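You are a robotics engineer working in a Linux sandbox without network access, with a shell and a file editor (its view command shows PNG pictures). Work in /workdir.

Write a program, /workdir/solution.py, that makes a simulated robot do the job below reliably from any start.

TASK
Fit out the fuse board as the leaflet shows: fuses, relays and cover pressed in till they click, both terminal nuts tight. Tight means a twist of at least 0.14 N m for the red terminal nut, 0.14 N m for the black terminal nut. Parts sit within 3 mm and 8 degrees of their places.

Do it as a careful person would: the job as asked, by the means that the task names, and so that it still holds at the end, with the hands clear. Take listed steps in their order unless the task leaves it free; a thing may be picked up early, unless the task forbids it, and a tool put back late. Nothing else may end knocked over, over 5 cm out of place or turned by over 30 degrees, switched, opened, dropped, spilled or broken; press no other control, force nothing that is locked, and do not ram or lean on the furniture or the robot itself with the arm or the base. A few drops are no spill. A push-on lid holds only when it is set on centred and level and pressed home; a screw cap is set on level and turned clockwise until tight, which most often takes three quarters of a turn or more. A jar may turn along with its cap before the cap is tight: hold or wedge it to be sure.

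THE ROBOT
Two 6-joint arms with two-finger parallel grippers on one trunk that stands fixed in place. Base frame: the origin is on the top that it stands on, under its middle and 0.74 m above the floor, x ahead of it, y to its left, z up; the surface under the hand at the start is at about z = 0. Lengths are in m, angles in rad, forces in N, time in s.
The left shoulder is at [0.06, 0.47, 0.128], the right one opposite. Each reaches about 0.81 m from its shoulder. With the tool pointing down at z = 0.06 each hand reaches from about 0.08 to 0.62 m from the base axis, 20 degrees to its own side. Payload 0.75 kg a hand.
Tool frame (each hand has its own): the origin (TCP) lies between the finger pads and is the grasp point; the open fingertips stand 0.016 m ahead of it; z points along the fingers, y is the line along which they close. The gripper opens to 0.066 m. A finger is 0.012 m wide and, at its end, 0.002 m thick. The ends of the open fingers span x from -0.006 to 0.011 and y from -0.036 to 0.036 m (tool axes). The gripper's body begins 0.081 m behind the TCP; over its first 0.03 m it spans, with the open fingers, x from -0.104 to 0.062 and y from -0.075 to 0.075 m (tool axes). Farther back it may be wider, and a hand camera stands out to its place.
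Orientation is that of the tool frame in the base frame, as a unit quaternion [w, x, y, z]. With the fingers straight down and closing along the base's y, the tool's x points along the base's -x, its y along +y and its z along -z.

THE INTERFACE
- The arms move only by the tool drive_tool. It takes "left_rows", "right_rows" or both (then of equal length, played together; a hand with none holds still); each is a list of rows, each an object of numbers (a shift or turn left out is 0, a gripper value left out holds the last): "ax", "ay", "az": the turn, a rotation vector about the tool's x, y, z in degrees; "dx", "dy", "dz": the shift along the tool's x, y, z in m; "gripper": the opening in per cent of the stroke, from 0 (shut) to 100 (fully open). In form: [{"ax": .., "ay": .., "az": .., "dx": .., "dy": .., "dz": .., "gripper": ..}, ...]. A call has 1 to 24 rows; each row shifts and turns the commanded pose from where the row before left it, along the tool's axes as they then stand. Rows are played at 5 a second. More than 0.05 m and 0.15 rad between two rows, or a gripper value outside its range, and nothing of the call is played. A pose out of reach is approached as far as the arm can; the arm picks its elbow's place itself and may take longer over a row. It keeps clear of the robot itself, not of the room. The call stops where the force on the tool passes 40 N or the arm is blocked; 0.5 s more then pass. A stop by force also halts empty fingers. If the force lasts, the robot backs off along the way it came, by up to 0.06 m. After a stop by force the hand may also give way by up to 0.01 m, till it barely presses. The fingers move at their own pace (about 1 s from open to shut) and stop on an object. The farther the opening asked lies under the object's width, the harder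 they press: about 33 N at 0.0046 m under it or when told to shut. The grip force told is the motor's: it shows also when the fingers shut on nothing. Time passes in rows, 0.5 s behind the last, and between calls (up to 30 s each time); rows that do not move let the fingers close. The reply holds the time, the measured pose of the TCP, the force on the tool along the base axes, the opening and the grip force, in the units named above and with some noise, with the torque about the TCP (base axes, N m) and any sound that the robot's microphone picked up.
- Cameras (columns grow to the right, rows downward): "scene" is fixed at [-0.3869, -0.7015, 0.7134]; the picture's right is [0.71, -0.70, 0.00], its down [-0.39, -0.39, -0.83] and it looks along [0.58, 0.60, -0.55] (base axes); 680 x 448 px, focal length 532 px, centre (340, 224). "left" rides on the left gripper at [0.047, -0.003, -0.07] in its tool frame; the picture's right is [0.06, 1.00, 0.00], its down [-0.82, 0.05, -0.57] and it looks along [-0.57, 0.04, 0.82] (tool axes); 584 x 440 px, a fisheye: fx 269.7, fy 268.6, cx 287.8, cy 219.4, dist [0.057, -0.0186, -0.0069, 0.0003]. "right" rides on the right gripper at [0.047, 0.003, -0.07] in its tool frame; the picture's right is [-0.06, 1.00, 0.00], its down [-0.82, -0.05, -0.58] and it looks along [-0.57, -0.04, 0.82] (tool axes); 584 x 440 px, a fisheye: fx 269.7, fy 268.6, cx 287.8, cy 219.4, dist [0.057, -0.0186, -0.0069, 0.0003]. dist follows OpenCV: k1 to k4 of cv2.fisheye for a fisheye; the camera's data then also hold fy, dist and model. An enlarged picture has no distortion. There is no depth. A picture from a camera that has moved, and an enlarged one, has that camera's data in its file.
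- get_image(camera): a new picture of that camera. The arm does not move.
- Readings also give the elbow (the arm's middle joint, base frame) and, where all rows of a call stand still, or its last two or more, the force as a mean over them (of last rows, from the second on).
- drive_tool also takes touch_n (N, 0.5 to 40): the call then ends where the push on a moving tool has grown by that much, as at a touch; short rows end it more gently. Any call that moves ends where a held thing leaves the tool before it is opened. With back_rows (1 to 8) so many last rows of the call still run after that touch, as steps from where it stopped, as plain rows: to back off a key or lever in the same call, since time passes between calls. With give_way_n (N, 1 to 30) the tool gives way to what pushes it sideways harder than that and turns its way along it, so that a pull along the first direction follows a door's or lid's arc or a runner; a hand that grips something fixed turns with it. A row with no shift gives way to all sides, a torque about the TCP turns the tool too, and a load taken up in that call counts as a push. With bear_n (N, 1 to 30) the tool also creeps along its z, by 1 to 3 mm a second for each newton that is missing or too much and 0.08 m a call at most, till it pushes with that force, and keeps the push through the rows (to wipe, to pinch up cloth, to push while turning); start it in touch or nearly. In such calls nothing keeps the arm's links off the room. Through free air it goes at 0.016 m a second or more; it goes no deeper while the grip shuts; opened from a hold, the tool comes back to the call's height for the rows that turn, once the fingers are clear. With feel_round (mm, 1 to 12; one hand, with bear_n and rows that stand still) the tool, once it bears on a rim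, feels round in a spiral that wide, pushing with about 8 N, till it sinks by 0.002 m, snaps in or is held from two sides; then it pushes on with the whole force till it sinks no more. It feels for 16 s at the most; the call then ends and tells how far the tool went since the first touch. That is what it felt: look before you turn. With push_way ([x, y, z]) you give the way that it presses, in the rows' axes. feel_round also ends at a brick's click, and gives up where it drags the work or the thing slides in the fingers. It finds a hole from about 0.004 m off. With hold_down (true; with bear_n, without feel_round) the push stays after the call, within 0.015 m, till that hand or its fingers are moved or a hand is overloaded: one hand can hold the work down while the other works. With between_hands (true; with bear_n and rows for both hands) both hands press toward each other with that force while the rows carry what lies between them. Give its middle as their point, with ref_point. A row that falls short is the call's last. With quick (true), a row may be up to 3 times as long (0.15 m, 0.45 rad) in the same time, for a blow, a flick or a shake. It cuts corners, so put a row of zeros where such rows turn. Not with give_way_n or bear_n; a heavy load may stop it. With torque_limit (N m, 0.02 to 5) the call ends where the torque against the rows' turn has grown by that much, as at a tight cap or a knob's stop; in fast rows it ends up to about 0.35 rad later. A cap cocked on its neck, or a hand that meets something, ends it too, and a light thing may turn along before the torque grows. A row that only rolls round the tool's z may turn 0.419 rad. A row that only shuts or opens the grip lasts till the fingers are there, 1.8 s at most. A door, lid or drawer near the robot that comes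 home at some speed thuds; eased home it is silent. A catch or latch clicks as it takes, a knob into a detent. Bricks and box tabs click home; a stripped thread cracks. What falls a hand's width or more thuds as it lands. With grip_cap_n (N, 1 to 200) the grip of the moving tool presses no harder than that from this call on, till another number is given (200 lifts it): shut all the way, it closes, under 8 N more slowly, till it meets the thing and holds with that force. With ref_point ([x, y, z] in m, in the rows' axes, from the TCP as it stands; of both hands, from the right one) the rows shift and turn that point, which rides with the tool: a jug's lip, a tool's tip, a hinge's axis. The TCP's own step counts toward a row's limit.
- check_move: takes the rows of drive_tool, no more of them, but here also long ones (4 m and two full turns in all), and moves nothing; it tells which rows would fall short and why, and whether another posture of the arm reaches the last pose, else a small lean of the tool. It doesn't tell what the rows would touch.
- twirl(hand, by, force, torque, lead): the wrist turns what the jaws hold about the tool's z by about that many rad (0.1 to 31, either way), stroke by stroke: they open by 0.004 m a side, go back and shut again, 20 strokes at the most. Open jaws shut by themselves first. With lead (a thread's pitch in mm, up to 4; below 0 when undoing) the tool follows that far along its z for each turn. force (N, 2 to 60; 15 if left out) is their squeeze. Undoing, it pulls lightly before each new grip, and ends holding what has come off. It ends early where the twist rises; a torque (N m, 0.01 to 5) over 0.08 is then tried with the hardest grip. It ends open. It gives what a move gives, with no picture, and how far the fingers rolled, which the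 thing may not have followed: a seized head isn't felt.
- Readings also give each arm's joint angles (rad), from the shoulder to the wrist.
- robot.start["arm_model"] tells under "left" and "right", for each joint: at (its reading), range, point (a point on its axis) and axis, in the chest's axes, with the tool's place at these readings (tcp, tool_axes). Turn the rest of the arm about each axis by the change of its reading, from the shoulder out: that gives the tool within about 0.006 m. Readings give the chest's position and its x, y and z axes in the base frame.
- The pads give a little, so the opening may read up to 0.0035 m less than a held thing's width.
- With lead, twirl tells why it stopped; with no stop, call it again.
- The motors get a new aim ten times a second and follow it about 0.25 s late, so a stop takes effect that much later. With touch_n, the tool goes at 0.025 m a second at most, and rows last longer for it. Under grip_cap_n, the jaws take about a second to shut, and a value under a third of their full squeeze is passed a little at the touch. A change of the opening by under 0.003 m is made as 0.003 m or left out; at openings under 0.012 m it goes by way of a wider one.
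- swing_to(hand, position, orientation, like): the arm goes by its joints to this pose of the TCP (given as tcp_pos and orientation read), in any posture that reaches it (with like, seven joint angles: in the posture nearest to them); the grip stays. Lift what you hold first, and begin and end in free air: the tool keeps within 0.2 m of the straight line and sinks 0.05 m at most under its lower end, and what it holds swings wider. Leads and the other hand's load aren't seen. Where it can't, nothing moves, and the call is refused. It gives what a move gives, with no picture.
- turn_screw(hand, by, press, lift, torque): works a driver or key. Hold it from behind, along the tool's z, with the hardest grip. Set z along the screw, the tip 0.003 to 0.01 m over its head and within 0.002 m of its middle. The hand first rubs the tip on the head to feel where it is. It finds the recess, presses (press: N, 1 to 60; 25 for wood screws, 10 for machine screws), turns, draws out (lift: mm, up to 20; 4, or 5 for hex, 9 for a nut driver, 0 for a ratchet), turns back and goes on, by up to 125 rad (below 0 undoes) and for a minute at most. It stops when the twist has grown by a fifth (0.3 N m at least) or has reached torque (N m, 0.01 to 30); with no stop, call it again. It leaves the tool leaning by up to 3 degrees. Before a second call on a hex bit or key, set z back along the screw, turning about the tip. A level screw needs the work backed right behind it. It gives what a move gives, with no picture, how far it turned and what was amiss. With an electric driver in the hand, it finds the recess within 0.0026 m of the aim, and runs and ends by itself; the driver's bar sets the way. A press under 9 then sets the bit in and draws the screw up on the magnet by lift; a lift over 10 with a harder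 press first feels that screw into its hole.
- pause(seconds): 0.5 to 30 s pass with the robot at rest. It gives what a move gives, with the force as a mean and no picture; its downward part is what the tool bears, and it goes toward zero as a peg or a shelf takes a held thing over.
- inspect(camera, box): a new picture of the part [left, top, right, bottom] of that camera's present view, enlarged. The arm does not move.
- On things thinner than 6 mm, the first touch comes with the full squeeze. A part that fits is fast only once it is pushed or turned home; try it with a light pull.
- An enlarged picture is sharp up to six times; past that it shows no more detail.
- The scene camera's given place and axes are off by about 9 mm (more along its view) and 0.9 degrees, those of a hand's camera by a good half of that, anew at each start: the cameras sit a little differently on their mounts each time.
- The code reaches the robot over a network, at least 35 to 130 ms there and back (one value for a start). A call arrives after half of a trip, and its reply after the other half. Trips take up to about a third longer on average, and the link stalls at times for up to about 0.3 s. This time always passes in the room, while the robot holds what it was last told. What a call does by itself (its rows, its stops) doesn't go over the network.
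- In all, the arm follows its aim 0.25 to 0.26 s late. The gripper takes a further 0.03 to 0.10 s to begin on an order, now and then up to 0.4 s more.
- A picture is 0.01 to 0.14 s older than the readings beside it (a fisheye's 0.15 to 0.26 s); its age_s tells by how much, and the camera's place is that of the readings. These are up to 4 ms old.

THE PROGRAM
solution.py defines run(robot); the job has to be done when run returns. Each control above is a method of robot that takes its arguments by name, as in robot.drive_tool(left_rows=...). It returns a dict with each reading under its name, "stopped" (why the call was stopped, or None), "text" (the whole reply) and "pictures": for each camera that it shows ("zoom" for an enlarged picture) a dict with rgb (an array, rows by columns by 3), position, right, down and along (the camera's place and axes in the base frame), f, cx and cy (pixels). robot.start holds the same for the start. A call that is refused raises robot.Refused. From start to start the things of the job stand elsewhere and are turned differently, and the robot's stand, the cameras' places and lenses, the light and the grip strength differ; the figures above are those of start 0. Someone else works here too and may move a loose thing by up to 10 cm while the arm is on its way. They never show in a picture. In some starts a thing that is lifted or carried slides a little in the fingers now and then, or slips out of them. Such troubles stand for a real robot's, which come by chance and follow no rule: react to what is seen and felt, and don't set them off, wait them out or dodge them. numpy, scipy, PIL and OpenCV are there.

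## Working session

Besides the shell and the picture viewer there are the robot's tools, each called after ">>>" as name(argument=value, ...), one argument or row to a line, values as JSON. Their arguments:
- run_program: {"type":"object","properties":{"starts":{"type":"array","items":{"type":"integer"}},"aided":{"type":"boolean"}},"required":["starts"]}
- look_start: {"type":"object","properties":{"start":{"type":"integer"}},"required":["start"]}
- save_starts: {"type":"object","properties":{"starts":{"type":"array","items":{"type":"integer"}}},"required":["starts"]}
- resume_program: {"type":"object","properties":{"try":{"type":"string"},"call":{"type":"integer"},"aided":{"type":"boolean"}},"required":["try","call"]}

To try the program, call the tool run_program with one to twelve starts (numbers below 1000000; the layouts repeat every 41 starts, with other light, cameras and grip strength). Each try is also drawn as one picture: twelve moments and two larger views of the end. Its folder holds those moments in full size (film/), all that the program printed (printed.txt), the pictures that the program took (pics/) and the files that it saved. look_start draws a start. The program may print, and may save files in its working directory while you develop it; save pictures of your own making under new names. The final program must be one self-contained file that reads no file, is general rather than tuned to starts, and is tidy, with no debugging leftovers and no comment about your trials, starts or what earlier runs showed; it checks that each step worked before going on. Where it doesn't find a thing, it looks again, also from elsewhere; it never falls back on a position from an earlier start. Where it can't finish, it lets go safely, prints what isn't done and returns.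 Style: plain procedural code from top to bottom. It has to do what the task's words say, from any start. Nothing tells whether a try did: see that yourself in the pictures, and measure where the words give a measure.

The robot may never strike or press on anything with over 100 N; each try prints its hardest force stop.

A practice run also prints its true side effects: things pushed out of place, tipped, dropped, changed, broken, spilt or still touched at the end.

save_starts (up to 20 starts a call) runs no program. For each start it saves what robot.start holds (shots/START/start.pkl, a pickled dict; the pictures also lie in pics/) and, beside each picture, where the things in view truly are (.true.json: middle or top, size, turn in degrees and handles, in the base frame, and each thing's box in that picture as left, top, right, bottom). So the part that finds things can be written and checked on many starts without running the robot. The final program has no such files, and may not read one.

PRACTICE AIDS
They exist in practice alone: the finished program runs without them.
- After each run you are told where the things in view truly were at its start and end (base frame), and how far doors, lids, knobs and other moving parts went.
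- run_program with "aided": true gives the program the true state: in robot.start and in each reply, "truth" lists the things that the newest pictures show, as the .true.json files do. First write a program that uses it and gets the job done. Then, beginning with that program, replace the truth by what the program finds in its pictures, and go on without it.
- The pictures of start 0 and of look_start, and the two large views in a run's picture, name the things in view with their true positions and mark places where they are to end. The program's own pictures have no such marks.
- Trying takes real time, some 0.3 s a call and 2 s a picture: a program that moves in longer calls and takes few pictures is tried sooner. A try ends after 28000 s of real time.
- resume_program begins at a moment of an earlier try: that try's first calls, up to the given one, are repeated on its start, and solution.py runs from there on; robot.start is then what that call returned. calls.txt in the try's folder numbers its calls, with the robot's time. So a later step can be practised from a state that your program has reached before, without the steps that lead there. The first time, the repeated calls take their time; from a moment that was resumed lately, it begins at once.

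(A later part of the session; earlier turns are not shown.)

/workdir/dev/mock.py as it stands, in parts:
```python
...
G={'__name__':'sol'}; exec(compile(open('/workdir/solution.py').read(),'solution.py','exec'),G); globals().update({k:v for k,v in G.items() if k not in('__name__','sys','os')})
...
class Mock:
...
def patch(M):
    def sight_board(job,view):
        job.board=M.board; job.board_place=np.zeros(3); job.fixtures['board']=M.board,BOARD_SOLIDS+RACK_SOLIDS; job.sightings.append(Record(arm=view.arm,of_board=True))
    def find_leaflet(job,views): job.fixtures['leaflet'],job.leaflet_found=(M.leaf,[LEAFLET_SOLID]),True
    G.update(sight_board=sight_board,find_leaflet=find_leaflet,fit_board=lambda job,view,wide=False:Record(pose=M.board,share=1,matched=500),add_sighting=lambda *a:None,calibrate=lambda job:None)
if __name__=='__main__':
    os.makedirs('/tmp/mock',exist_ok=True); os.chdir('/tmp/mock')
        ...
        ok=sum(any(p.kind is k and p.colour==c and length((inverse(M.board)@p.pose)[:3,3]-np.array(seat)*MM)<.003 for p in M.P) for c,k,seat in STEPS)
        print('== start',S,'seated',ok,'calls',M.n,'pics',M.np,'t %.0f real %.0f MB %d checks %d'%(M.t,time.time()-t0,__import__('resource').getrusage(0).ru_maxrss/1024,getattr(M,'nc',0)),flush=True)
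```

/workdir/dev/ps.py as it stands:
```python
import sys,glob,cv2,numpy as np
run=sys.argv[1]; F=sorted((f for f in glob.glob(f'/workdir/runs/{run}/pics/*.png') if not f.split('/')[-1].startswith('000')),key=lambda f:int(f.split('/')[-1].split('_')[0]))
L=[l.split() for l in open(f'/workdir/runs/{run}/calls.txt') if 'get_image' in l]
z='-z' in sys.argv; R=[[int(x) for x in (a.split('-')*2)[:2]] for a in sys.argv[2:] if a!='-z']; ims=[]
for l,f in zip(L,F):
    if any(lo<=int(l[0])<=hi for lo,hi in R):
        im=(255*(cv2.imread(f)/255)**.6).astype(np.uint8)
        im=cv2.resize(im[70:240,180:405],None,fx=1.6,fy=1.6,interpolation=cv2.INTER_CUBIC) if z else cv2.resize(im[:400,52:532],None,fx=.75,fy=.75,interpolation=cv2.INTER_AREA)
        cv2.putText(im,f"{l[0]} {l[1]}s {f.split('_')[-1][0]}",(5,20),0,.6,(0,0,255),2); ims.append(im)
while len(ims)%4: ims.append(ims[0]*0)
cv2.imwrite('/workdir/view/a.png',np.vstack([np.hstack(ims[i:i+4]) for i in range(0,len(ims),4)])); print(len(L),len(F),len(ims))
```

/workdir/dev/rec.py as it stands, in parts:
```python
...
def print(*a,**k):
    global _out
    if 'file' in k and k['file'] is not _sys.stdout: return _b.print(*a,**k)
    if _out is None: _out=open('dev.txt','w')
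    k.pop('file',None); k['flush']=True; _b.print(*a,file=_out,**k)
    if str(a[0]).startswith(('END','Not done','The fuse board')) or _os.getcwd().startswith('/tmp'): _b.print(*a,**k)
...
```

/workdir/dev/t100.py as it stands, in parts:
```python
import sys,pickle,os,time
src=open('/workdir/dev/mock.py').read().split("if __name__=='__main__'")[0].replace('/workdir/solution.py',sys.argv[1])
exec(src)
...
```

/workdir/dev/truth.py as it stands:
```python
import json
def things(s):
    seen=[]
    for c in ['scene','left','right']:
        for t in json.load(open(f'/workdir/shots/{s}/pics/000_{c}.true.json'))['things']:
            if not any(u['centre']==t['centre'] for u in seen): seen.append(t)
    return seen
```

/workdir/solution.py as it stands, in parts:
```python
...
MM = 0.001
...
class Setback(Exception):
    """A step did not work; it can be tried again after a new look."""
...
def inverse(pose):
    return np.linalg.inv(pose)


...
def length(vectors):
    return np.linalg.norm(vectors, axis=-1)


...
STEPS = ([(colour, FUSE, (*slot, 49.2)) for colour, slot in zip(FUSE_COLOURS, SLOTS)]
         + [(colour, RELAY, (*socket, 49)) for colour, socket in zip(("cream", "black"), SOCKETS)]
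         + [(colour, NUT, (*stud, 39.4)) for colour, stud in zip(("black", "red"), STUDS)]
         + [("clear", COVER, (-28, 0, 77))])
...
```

View /workdir/view/a.png

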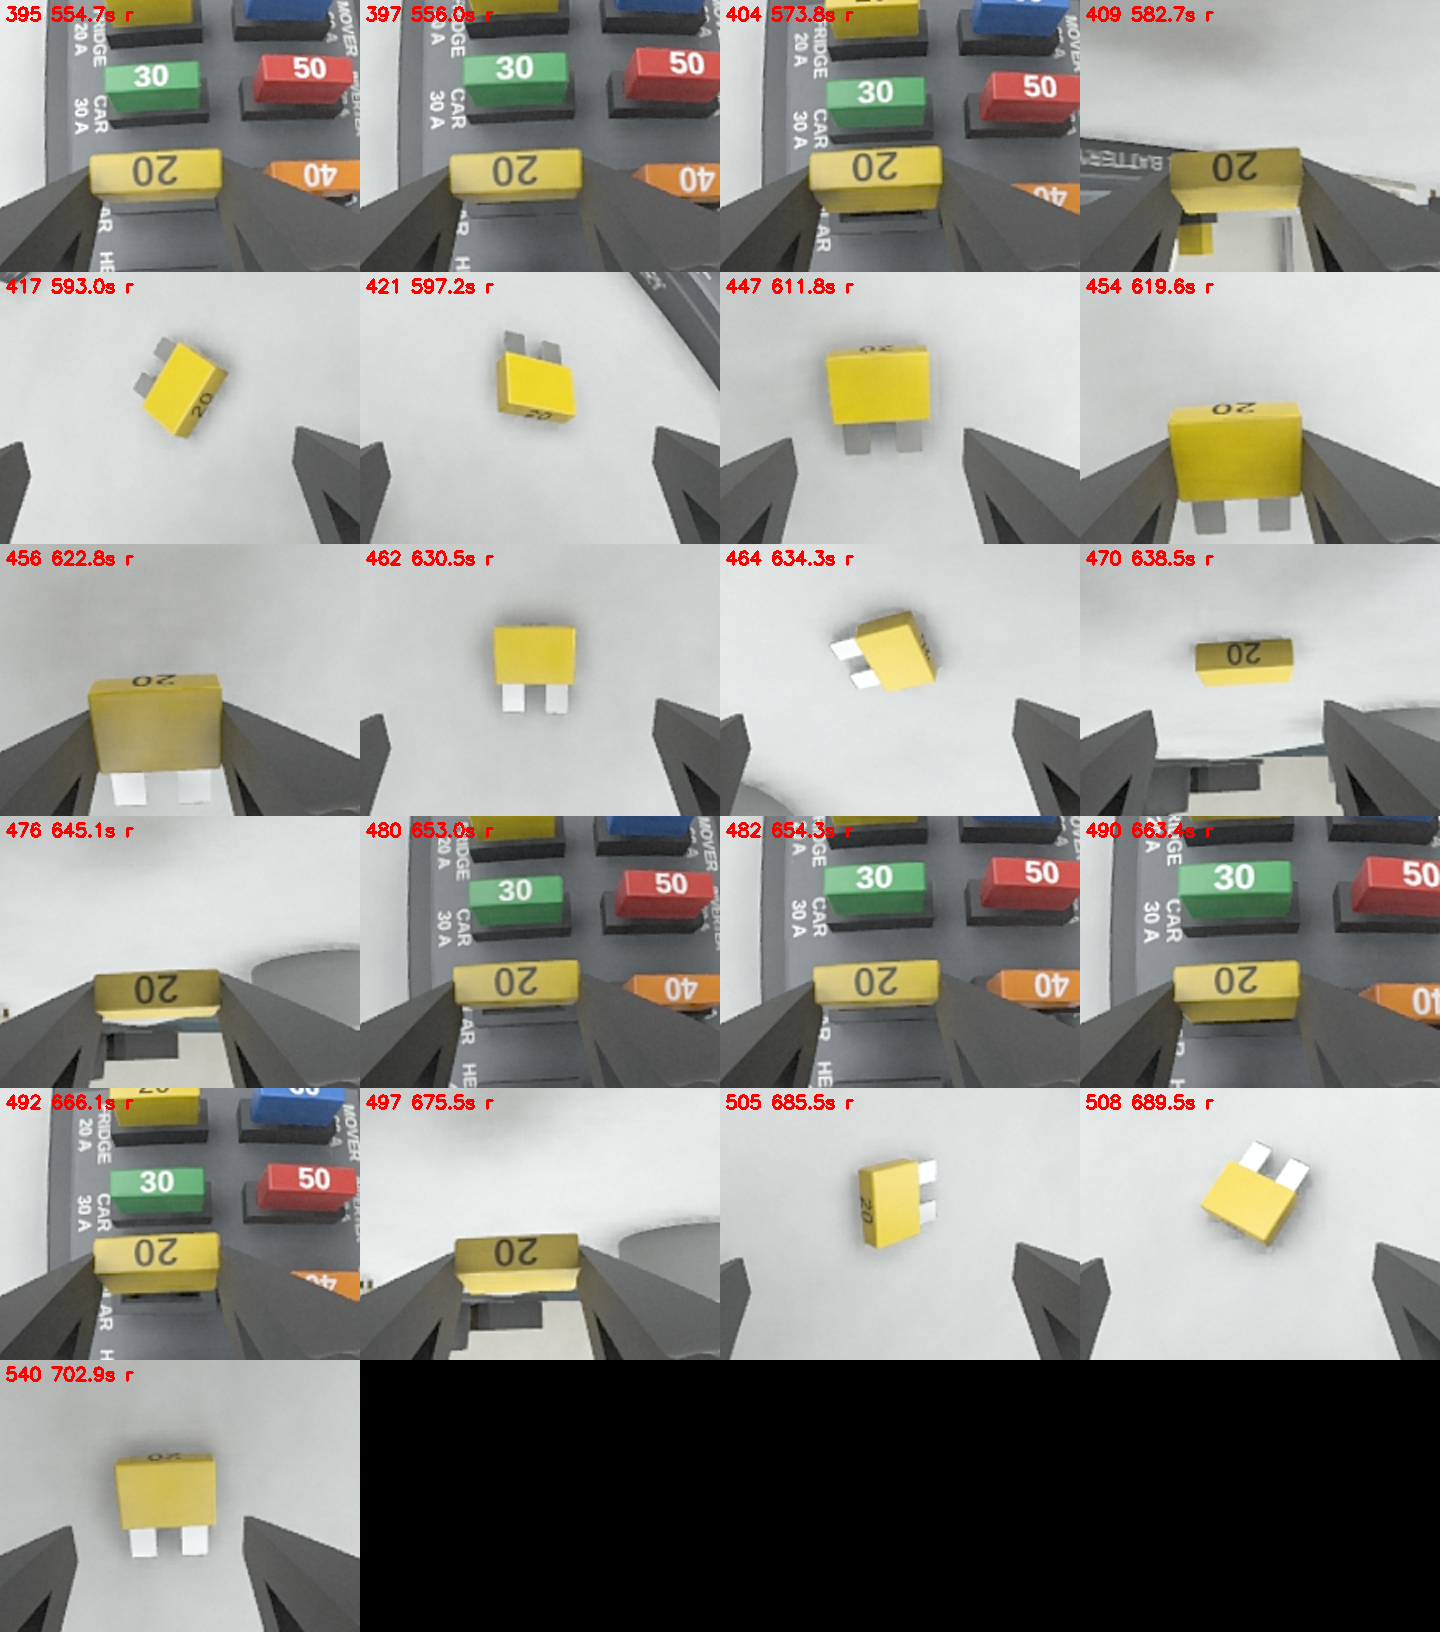

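```bash
cd /workdir/dev; cat > t101.py <<'EOF'
import sys
exec(open('/workdir/dev/mock.py').read().split("if __name__=='__main__'")[0])
S=int(sys.argv[1]); M=Mock(S); patch(M); seen=set(); lu=G['line_up']
def line_up(job,arm,seat,height,tolerance=np.inf):
    r=lu(job,arm,seat,height,tolerance); k=arm.held.kind.name
    if k not in seen and tolerance<1: seen.add(k); raise Setback('test')
    return r
G['line_up']=line_up
t0=time.time(); G['run'](M)
ok=sum(any(p.kind is k and p.colour==c and length((inverse(M.board)@p.pose)[:3,3]-np.array(seat)*MM)<.003 for p in M.P) for c,k,seat in STEPS)
print('== start',S,'seated',ok,'calls',M.n,'real %.0f'%(time.time()-t0))
EOF
(timeout 330 python3 t101.py 3 > /tmp/m3.txt 2>&1 & timeout 330 python3 t101.py 30 > /tmp/m30.txt 2>&1; wait); tail -n 20 /tmp/m3.txt /tmp/m30.txt; python3 -m pyflakes ../solution.py 2>&1 | head; tail -5 ../solution.py
```

```text
==> /tmp/m3.txt <==
Setback with the blue fuse: test.
Setback with the cream relay: test.
Setback with the black terminal nut: test.
Setback with the clear cover: test.
The fuse board is fitted out.
== start 3 seated 13 calls 519 real 107

==> /tmp/m30.txt <==
Setback with the blue fuse: test.
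Setback with the cream relay: test.
Setback with the black terminal nut: test.
Setback with the clear cover: test.
The fuse board is fitted out.
== start 30 seated 13 calls 525 real 120
python3.13: No module named pyflakes
                 and persist(job, "a loose part", lambda: check_fitted(job, part.pose[:3, 3]), 2))
    for arm in job.arms:
        persist(job, f"the {arm.name} arm's way back", lambda: travel(job, arm, arm.rest), 3)
    undone = [name_of(part) for part in job.parts if not part.fitted] + ["a part that has come loose"] * (unlatched(job) > 0)
    print(f"Not done: {', '.join(undone)}." if undone else "The fuse board is fitted out.")
```

```bash
cp /workdir/solution.py /tmp/final_057.py; rm -rf /tmp/src_057; cp -r /workdir/src /tmp/src_057
```

```text
(no output)
```

>>> run_program(
  starts=[12303,2080,3188,4956,653,20523,895,60001,250010,999995],
)

```text
start 12303: the program ran to its end; ended at 1313 s after 857 calls; force stops 0; side effects: none; picture: runs/057_start12303/film.png
truly, at the start (base frame, m): blue fuse middle [0.134, 0.153, 0.005], turned -48.0 degrees; red fuse middle [0.467, 0.369, 0.005], turned -85.0 degrees; orange fuse middle [0.477, 0.187, 0.005], turned 149.0 degrees; green fuse middle [0.254, 0.377, 0.005], turned -71.0 degrees; yellow fuse middle [0.486, 0.256, 0.005], turned -20.0 degrees; green fuse middle [0.252, 0.023, 0.005], turned -177.0 degrees; yellow fuse middle [0.492, 0.482, 0.005], turned -23.0 degrees; orange fuse middle [0.24, 0.276, 0.005], turned 77.0 degrees; black relay middle [0.355, 0.566, 0.018], turned 106.0 degrees; cream relay middle [0.17, 0.368, 0.018], turned -6.0 degrees; red terminal nut middle [0.446, -0.086, 0.008], turned 75.0 degrees; black terminal nut middle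 [0.205, 0.143, 0.008], turned 133.0 degrees; fuse cover middle [0.103, -0.266, 0.033], turned 149.0 degrees
truly, at the end (base frame, m): blue fuse middle [0.384, 0.206, 0.043], turned -90.0 degrees; red fuse middle [0.384, 0.173, 0.043], turned 90.0 degrees; orange fuse middle [0.384, 0.14, 0.043], turned -91.0 degrees; green fuse middle [0.336, 0.173, 0.043], turned -90.0 degrees; yellow fuse middle [0.336, 0.206, 0.043], turned -90.0 degrees; green fuse middle [0.384, 0.107, 0.043], turned -90.0 degrees; yellow fuse middle [0.336, 0.14, 0.043], turned -90.0 degrees; orange fuse middle [0.336, 0.108, 0.044], turned -91.0 degrees; black relay middle [0.386, 0.061, 0.044], turned 90.0 degrees; cream relay middle [0.334, 0.061, 0.044], turned 90.0 degrees; red terminal nut middle [0.396, -0.01, 0.038], turned -5.0 degrees; black terminal nut middle [0.324, -0.01, 0.038], turned 112.0 degrees; fuse cover middle [0.36, 0.128, 0.053], turned 90.0 degrees
The fuse board is fitted out.

start 2080: the program ran to its end; ended at 1405 s after 950 calls; force stops 0; side effects: none; picture: runs/057_start2080/film.png
truly, at the start (base frame, m): blue fuse middle [0.396, 0.341, 0.005], turned -177.0 degrees; red fuse middle [0.24, 0.382, 0.005], turned -31.0 degrees; orange fuse middle [0.141, -0.038, 0.005], turned 155.0 degrees; green fuse middle [0.299, 0.148, 0.008], turned 94.0 degrees; yellow fuse middle [0.071, -0.046, 0.005], turned 0.0 degrees; green fuse middle [0.029, 0.201, 0.005], turned 168.0 degrees; yellow fuse middle [0.379, 0.059, 0.005], turned 13.0 degrees; orange fuse middle [0.155, 0.188, 0.005], turned -165.0 degrees; black relay middle [0.404, 0.209, 0.018], turned 89.0 degrees; cream relay middle [0.143, -0.112, 0.018], turned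 -121.0 degrees; red terminal nut middle [0.2, -0.458, 0.008], turned 49.0 degrees; black terminal nut middle [0.108, 0.069, 0.008], turned -77.0 degrees; fuse cover middle [0.326, -0.321, 0.033], turned 103.0 degrees; leaflet middle [0.538, 0.018, 0.133], turned -92.0 degrees
truly, at the end (base frame, m): blue fuse middle [0.284, 0.056, 0.043], turned -90.0 degrees; red fuse middle [0.284, 0.023, 0.043], turned -90.0 degrees; orange fuse middle [0.284, -0.01, 0.043], turned 90.0 degrees; green fuse middle [0.284, -0.043, 0.043], turned -91.0 degrees; yellow fuse middle [0.236, -0.01, 0.043], turned 89.0 degrees; green fuse middle [0.236, 0.023, 0.043], turned -90.0 degrees; yellow fuse middle [0.236, 0.056, 0.043], turned -90.0 degrees; orange fuse middle [0.236, -0.044, 0.043], turned -89.0 degrees; black relay middle [0.286, -0.09, 0.045], turned 88.0 degrees; cream relay middle [0.234, -0.09, 0.044], turned -89.0 degrees; red terminal nut middle [0.296, -0.16, 0.038], turned 34.0 degrees; black terminal nut middle [0.224, -0.16, 0.038], turned -107.0 degrees; fuse cover middle [0.26, -0.022, 0.053], turned 90.0 degrees
The fuse board is fitted out.

start 3188: the program ran to its end; ended at 1560 s after 1044 calls; force stops 0; side effects: none; picture: runs/057_start3188/film.png
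truly, at the start (base frame, m): blue fuse middle [0.099, 0.287, 0.005], turned -32.0 degrees; red fuse middle [0.376, 0.164, 0.009], turned -180.0 degrees; orange fuse middle [0.23, -0.056, 0.005], turned 131.0 degrees; green fuse middle [0.425, 0.298, 0.008], turned -180.0 degrees; yellow fuse middle [0.404, 0.36, 0.011], turned -90.0 degrees; green fuse middle [0.233, 0.05, 0.005], turned 78.0 degrees; yellow fuse middle [0.195, 0.415, 0.005], turned 34.0 degrees; orange fuse middle [0.05, 0.108, 0.005], turned -115.0 degrees; black relay middle [0.465, 0.024, 0.018], turned 148.0 degrees; cream relay middle [0.163, 0.013, 0.018], turned -152.0 degrees; red terminal nut middle [0.45, -0.188, 0.008], turned 100.0 degrees; black terminal nut middle [0.079, -0.233, 0.008], turned -112.0 degrees; fuse cover middle [0.462, -0.314, 0.033], turned -18.0 degrees; leaflet middle [0.627, 0.017, 0.133], turned -95.0 degrees
truly, at the end (base frame, m): blue fuse middle [0.384, 0.106, 0.043], turned -91.0 degrees; red fuse middle [0.384, 0.073, 0.043], turned -90.0 degrees; orange fuse middle [0.384, 0.04, 0.043], turned 90.0 degrees; green fuse middle [0.336, 0.073, 0.043], turned -89.0 degrees; yellow fuse middle [0.336, 0.04, 0.043], turned -90.0 degrees; green fuse middle [0.384, 0.007, 0.043], turned 91.0 degrees; yellow fuse middle [0.336, 0.106, 0.043], turned -90.0 degrees; orange fuse middle [0.336, 0.007, 0.043], turned 90.0 degrees; black relay middle [0.386, -0.04, 0.044], turned 90.0 degrees; cream relay middle [0.334, -0.04, 0.044], turned -91.0 degrees; red terminal nut middle [0.396, -0.11, 0.038], turned 77.0 degrees; black terminal nut middle [0.324, -0.11, 0.038], turned -141.0 degrees; fuse cover middle [0.36, 0.028, 0.053], turned -90.0 degrees
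Setback with the orange fuse: it is not where it was.
The fuse board is fitted out.

start 4956: the program ran to its end; ended at 1692 s after 1186 calls; force stops 0; side effects: none; picture: runs/057_start4956/film.png
truly, at the start (base frame, m): blue fuse middle [0.429, 0.03, 0.005], turned -137.0 degrees; red fuse middle [0.269, 0.251, 0.025], turned -140.0 degrees; orange fuse middle [0.418, 0.088, 0.005], turned 171.0 degrees; green fuse middle [0.185, 0.226, 0.005], turned 93.0 degrees; yellow fuse middle [0.143, 0.009, 0.005], turned 121.0 degrees; green fuse middle [0.081, 0.222, 0.005], turned -178.0 degrees; yellow fuse middle [0.162, 0.095, 0.005], turned 87.0 degrees; orange fuse middle [0.212, -0.016, 0.005], turned -117.0 degrees; black relay middle [0.415, -0.056, 0.018], turned 130.0 degrees; cream relay middle [0.201, -0.153, 0.018], turned 73.0 degrees; red terminal nut middle [0.085, -0.208, 0.008], turned -69.0 degrees; black terminal nut middle [0.184, -0.409, 0.008], turned 52.0 degrees; fuse cover middle [0.369, -0.367, 0.033], turned -144.0 degrees; leaflet middle [0.605, -0.101, 0.133], turned -90.0 degrees
truly, at the end (base frame, m): blue fuse middle [0.334, 0.006, 0.043], turned -90.0 degrees; red fuse middle [0.334, -0.027, 0.043], turned -90.0 degrees; orange fuse middle [0.334, -0.06, 0.043], turned -90.0 degrees; green fuse middle [0.334, -0.093, 0.043], turned 90.0 degrees; yellow fuse middle [0.286, 0.006, 0.043], turned 90.0 degrees; green fuse middle [0.286, -0.027, 0.043], turned -89.0 degrees; yellow fuse middle [0.286, -0.06, 0.043], turned -90.0 degrees; orange fuse middle [0.286, -0.093, 0.043], turned 90.0 degrees; black relay middle [0.336, -0.141, 0.045], turned 90.0 degrees; cream relay middle [0.284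, -0.14, 0.045], turned 91.0 degrees; red terminal nut middle [0.346, -0.21, 0.038], turned 35.0 degrees; black terminal nut middle [0.274, -0.21, 0.038], turned -149.0 degrees; fuse cover middle [0.31, -0.072, 0.053], turned -90.0 degrees
Setback with the green fuse: it has turned in the fingers.
Setback with the orange fuse: the right arm was stopped: stopped in row 4 (right hand): the held thing left the tool; the commanded pose is now the measured one.
The fuse board is fitted out.

start 653: the program ran to its end; ended at 1550 s after 934 calls; force stops 0; side effects: none; picture: runs/057_start653/film.png
truly, at the start (base frame, m): blue fuse middle [0.42, -0.011, 0.005], turned 143.0 degrees; red fuse middle [0.23, 0.384, 0.005], turned 54.0 degrees; orange fuse middle [0.175, -0.015, 0.005], turned -165.0 degrees; green fuse middle [0.277, 0.128, 0.005], turned 63.0 degrees; yellow fuse middle [0.063, 0.164, 0.005], turned -151.0 degrees; green fuse middle [0.419, 0.329, 0.005], turned 10.0 degrees; yellow fuse middle [0.153, 0.27, 0.005], turned 8.0 degrees; orange fuse middle [0.125, 0.063, 0.005], turned -91.0 degrees; black relay middle [0.399, 0.191, 0.018], turned 14.0 degrees; cream relay middle [0.223, -0.147, 0.018], turned 180.0 degrees; red terminal nut middle [0.137, -0.356, 0.008], turned -130.0 degrees; black terminal nut middle [0.176, -0.182, 0.008], turned -18.0 degrees; fuse cover middle [0.387, -0.337, 0.033], turned -149.0 degrees; leaflet middle [0.584, 0.032, 0.133], turned -96.0 degrees
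truly, at the end (base frame, m): blue fuse middle [0.334, 0.056, 0.044], turned -90.0 degrees; red fuse middle [0.334, 0.022, 0.043], turned -89.0 degrees; orange fuse middle [0.334, -0.01, 0.043], turned -90.0 degrees; green fuse middle [0.334, -0.043, 0.043], turned 90.0 degrees; yellow fuse middle [0.286, -0.01, 0.043], turned -90.0 degrees; green fuse middle [0.286, 0.023, 0.043], turned -91.0 degrees; yellow fuse middle [0.286, 0.056, 0.043], turned -89.0 degrees; orange fuse middle [0.286, -0.043, 0.043], turned -90.0 degrees; black relay middle [0.336, -0.091, 0.045], turned 89.0 degrees; cream relay middle [0.284, -0.09, 0.045], turned 89.0 degrees; red terminal nut middle [0.346, -0.16, 0.038], turned -69.0 degrees; black terminal nut middle [0.274, -0.16, 0.038], turned -18.0 degrees; fuse cover middle [0.31, -0.022, 0.053], turned -90.0 degrees
Setback with the clear cover: the right arm was stopped: stopped in row 4 (right hand): the held thing left the tool; the commanded pose is now the measured one.
Setback with the clear cover: the right arm was stopped: stopped in row 6 (right hand): the held thing left the tool; the commanded pose is now the measured one.
The fuse board is fitted out.

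start 20523: the program ran to its end; ended at 1613 s after 1188 calls; force stops 0; side effects: none; picture: runs/057_start20523/film.png
truly, at the start (base frame, m): blue fuse middle [0.244, 0.192, 0.009], turned 90.0 degrees; red fuse middle [0.073, -0.083, 0.005], turned -170.0 degrees; orange fuse middle [0.316, 0.263, 0.008], turned 178.0 degrees; green fuse middle [0.248, 0.308, 0.02], turned 180.0 degrees; yellow fuse middle [0.365, -0.035, 0.005], turned -45.0 degrees; green fuse middle [0.034, 0.141, 0.005], turned -140.0 degrees; yellow fuse middle [0.351, 0.235, 0.005], turned 2.0 degrees; orange fuse middle [0.132, 0.182, 0.005], turned -51.0 degrees; black relay middle [0.14, 0.135, 0.018], turned -2.0 degrees; cream relay middle [0.433, 0.389, 0.018], turned -100.0 degrees; red terminal nut middle [-0.042, -0.197, 0.008], turned 10.0 degrees; black terminal nut middle [0.071, -0.349, 0.008], turned -152.0 degrees; fuse cover middle [0.36, -0.251, 0.033], turned -135.0 degrees; leaflet middle [0.518, 0.123, 0.133], turned -92.0 degrees
truly, at the end (base frame, m): blue fuse middle [0.284, 0.105, 0.043], turned -90.0 degrees; red fuse middle [0.284, 0.073, 0.043], turned 90.0 degrees; orange fuse middle [0.284, 0.04, 0.043], turned -90.0 degrees; green fuse middle [0.284, 0.007, 0.043], turned -90.0 degrees; yellow fuse middle [0.236, 0.04, 0.043], turned -90.0 degrees; green fuse middle [0.236, 0.073, 0.043], turned -91.0 degrees; yellow fuse middle [0.236, 0.106, 0.043], turned -90.0 degrees; orange fuse middle [0.236, 0.007, 0.043], turned -90.0 degrees; black relay middle [0.286, -0.04, 0.044], turned -90.0 degrees; cream relay middle [0.234, -0.04, 0.045], turned -89.0 degrees; red terminal nut middle [0.296, -0.11, 0.038], turned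 -52.0 degrees; black terminal nut middle [0.224, -0.11, 0.038], turned 164.0 degrees; fuse cover middle [0.26, 0.028, 0.053], turned -90.0 degrees
Setback with the blue fuse: it has turned in the fingers.
Setback with the green fuse: it is not where it was.
The fuse board is fitted out.

start 895: the program ran to its end; ended at 1484 s after 932 calls; force stops 0; side effects: none; picture: runs/057_start895/film.png
truly, at the start (base frame, m): blue fuse middle [0.344, 0.316, 0.005], turned -150.0 degrees; red fuse middle [0.473, 0.108, 0.005], turned 49.0 degrees; orange fuse middle [0.267, -0.024, 0.005], turned 26.0 degrees; green fuse middle [0.413, 0.064, 0.005], turned -19.0 degrees; yellow fuse middle [0.12, 0.036, 0.005], turned 166.0 degrees; green fuse middle [0.16, -0.179, 0.005], turned 118.0 degrees; yellow fuse middle [0.18, -0.086, 0.005], turned 45.0 degrees; orange fuse middle [0.463, -0.014, 0.005], turned -60.0 degrees; black relay middle [0.289, 0.321, 0.018], turned 177.0 degrees; cream relay middle [0.185, 0.243, 0.018], turned -43.0 degrees; red terminal nut middle [0.213, -0.234, 0.008], turned -114.0 degrees; black terminal nut middle [0.356, -0.473, 0.008], turned 77.0 degrees; fuse cover middle [0.323, -0.354, 0.033], turned 15.0 degrees; leaflet middle [0.618, -0.07, 0.133], turned -89.0 degrees
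truly, at the end (base frame, m): blue fuse middle [0.384, 0.006, 0.043], turned -90.0 degrees; red fuse middle [0.384, -0.027, 0.044], turned -90.0 degrees; orange fuse middle [0.384, -0.06, 0.043], turned 89.0 degrees; green fuse middle [0.336, -0.027, 0.043], turned -91.0 degrees; yellow fuse middle [0.336, 0.006, 0.043], turned -90.0 degrees; green fuse middle [0.384, -0.093, 0.043], turned 91.0 degrees; yellow fuse middle [0.336, -0.06, 0.044], turned 91.0 degrees; orange fuse middle [0.336, -0.093, 0.043], turned 90.0 degrees; black relay middle [0.386, -0.14, 0.045], turned 90.0 degrees; cream relay middle [0.334, -0.14, 0.045], turned 89.0 degrees; red terminal nut middle [0.396, -0.21, 0.038], turned -141.0 degrees; black terminal nut middle [0.324, -0.21, 0.038], turned -105.0 degrees; fuse cover middle [0.36, -0.072, 0.053], turned 90.0 degrees
Setback with the green fuse: it does not go in.
The fuse board is fitted out.

start 60001: the program ran to its end; ended at 1300 s after 859 calls; force stops 0; side effects: none; picture: runs/057_start60001/film.png
truly, at the start (base frame, m): blue fuse middle [0.227, 0.183, 0.005], turned -100.0 degrees; red fuse middle [0.191, 0.384, 0.005], turned 18.0 degrees; orange fuse middle [0.429, 0.562, 0.005], turned 136.0 degrees; green fuse middle [0.262, 0.361, 0.005], turned 167.0 degrees; yellow fuse middle [0.455, 0.001, 0.005], turned 71.0 degrees; green fuse middle [0.162, 0.138, 0.005], turned 69.0 degrees; yellow fuse middle [0.5, 0.266, 0.005], turned -105.0 degrees; orange fuse middle [0.254, 0.254, 0.005], turned 138.0 degrees; black relay middle [0.339, 0.271, 0.018], turned 44.0 degrees; cream relay middle [0.177, 0.252, 0.018], turned 164.0 degrees; red terminal nut middle [0.196, -0.001,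 0.008], turned 155.0 degrees; black terminal nut middle [0.458, -0.096, 0.008], turned -179.0 degrees; fuse cover middle [0.289, -0.26, 0.033], turned 89.0 degrees; leaflet middle [0.633, 0.006, 0.133], turned -98.0 degrees
truly, at the end (base frame, m): blue fuse middle [0.384, 0.206, 0.043], turned -90.0 degrees; red fuse middle [0.384, 0.173, 0.043], turned 90.0 degrees; orange fuse middle [0.336, 0.107, 0.044], turned 90.0 degrees; green fuse middle [0.384, 0.107, 0.043], turned -90.0 degrees; yellow fuse middle [0.336, 0.14, 0.043], turned -90.0 degrees; green fuse middle [0.336, 0.173, 0.043], turned 90.0 degrees; yellow fuse middle [0.336, 0.206, 0.044], turned -90.0 degrees; orange fuse middle [0.384, 0.14, 0.043], turned -90.0 degrees; black relay middle [0.386, 0.06, 0.045], turned 90.0 degrees; cream relay middle [0.334, 0.06, 0.045], turned 90.0 degrees; red terminal nut middle [0.396, -0.01, 0.038], turned 111.0 degrees; black terminal nut middle [0.324, -0.01, 0.038], turned -147.0 degrees; fuse cover middle [0.36, 0.128, 0.053], turned -90.0 degrees
Setback with the yellow fuse: something is in the fingers' way.
The fuse board is fitted out.

start 250010: the program ran to its end; ended at 1366 s after 829 calls; force stops 0; side effects: none; picture: runs/057_start250010/film.png
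truly, at the start (base frame, m): blue fuse middle [0.412, 0.203, 0.005], turned 146.0 degrees; red fuse middle [0.158, 0.127, 0.005], turned 55.0 degrees; orange fuse middle [0.409, 0.133, 0.005], turned 7.0 degrees; green fuse middle [0.238, 0.379, 0.005], turned 95.0 degrees; yellow fuse middle [0.405, 0.03, 0.005], turned -155.0 degrees; green fuse middle [0.068, -0.073, 0.005], turned -8.0 degrees; yellow fuse middle [0.423, 0.272, 0.005], turned 136.0 degrees; orange fuse middle [0.331, 0.126, 0.005], turned 110.0 degrees; black relay middle [0.289, 0.357, 0.018], turned -139.0 degrees; cream relay middle [0.206, -0.023, 0.018], turned -59.0 degrees; red terminal nut middle [0.36, -0.234, 0.008], turned -11.0 degrees; black terminal nut middle [0.11, -0.274, 0.008], turned -57.0 degrees; fuse cover middle [0.26, -0.341, 0.033], turned -176.0 degrees; leaflet middle [0.569, 0.005, 0.133], turned -94.0 degrees
truly, at the end (base frame, m): blue fuse middle [0.334, 0.056, 0.043], turned -90.0 degrees; red fuse middle [0.334, 0.023, 0.043], turned -90.0 degrees; orange fuse middle [0.334, -0.01, 0.043], turned -90.0 degrees; green fuse middle [0.286, 0.024, 0.043], turned 90.0 degrees; yellow fuse middle [0.286, 0.056, 0.044], turned -90.0 degrees; green fuse middle [0.334, -0.043, 0.043], turned 91.0 degrees; yellow fuse middle [0.286, -0.01, 0.043], turned -90.0 degrees; orange fuse middle [0.286, -0.043, 0.043], turned -90.0 degrees; black relay middle [0.336, -0.09, 0.045], turned -92.0 degrees; cream relay middle [0.284, -0.09, 0.045], turned -91.0 degrees; red terminal nut middle [0.346, -0.16, 0.038], turned -172.0 degrees; black terminal nut middle [0.274, -0.16, 0.038], turned -87.0 degrees; fuse cover middle [0.31, -0.022, 0.053], turned -90.0 degrees
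The fuse board is fitted out.

start 999995: the program ran to its end; ended at 1616 s after 941 calls; force stops 0; side effects: none; picture: runs/057_start999995/film.png
truly, at the start (base frame, m): blue fuse middle [0.199, -0.017, 0.005], turned -10.0 degrees; red fuse middle [0.165, 0.304, 0.005], turned -118.0 degrees; orange fuse middle [0.437, 0.095, 0.005], turned 63.0 degrees; green fuse middle [0.035, 0.169, 0.005], turned 22.0 degrees; yellow fuse middle [0.248, 0.166, 0.026], turned 135.0 degrees; green fuse middle [0.108, 0.211, 0.005], turned -21.0 degrees; yellow fuse middle [0.128, 0.095, 0.005], turned 116.0 degrees; orange fuse middle [0.394, 0.35, 0.005], turned 102.0 degrees; black relay middle [0.316, 0.358, 0.018], turned 25.0 degrees; cream relay middle [0.203, 0.362, 0.018], turned 37.0 degrees; red terminal nut middle [0.108, -0.132, 0.008], turned 87.0 degrees; black terminal nut middle [0.272, -0.466, 0.008], turned 67.0 degrees; fuse cover middle [0.416, -0.342, 0.033], turned 97.0 degrees; leaflet middle [0.616, -0.103, 0.133], turned -90.0 degrees
truly, at the end (base frame, m): blue fuse middle [0.334, 0.056, 0.043], turned 90.0 degrees; red fuse middle [0.334, 0.023, 0.043], turned -90.0 degrees; orange fuse middle [0.334, -0.01, 0.043], turned -90.0 degrees; green fuse middle [0.334, -0.043, 0.043], turned 90.0 degrees; yellow fuse middle [0.286, -0.01, 0.043], turned 90.0 degrees; green fuse middle [0.286, 0.024, 0.044], turned -90.0 degrees; yellow fuse middle [0.286, 0.056, 0.043], turned 90.0 degrees; orange fuse middle [0.286, -0.043, 0.043], turned -90.0 degrees; black relay middle [0.336, -0.09, 0.045], turned 89.0 degrees; cream relay middle [0.284, -0.09, 0.044], turned 89.0 degrees; red terminal nut middle [0.346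, -0.16, 0.038], turned 160.0 degrees; black terminal nut middle [0.274, -0.16, 0.038], turned 112.0 degrees; fuse cover middle [0.31, -0.022, 0.053], turned 90.0 degrees
Setback with the green fuse: it has turned in the fingers.
The fuse board is fitted out.
```

```bash
cd /workdir/dev; cmp ../solution.py /tmp/final_057.py && echo same; python3 ps.py 057_start653 790-934
```

```text
same
148 148 20
```

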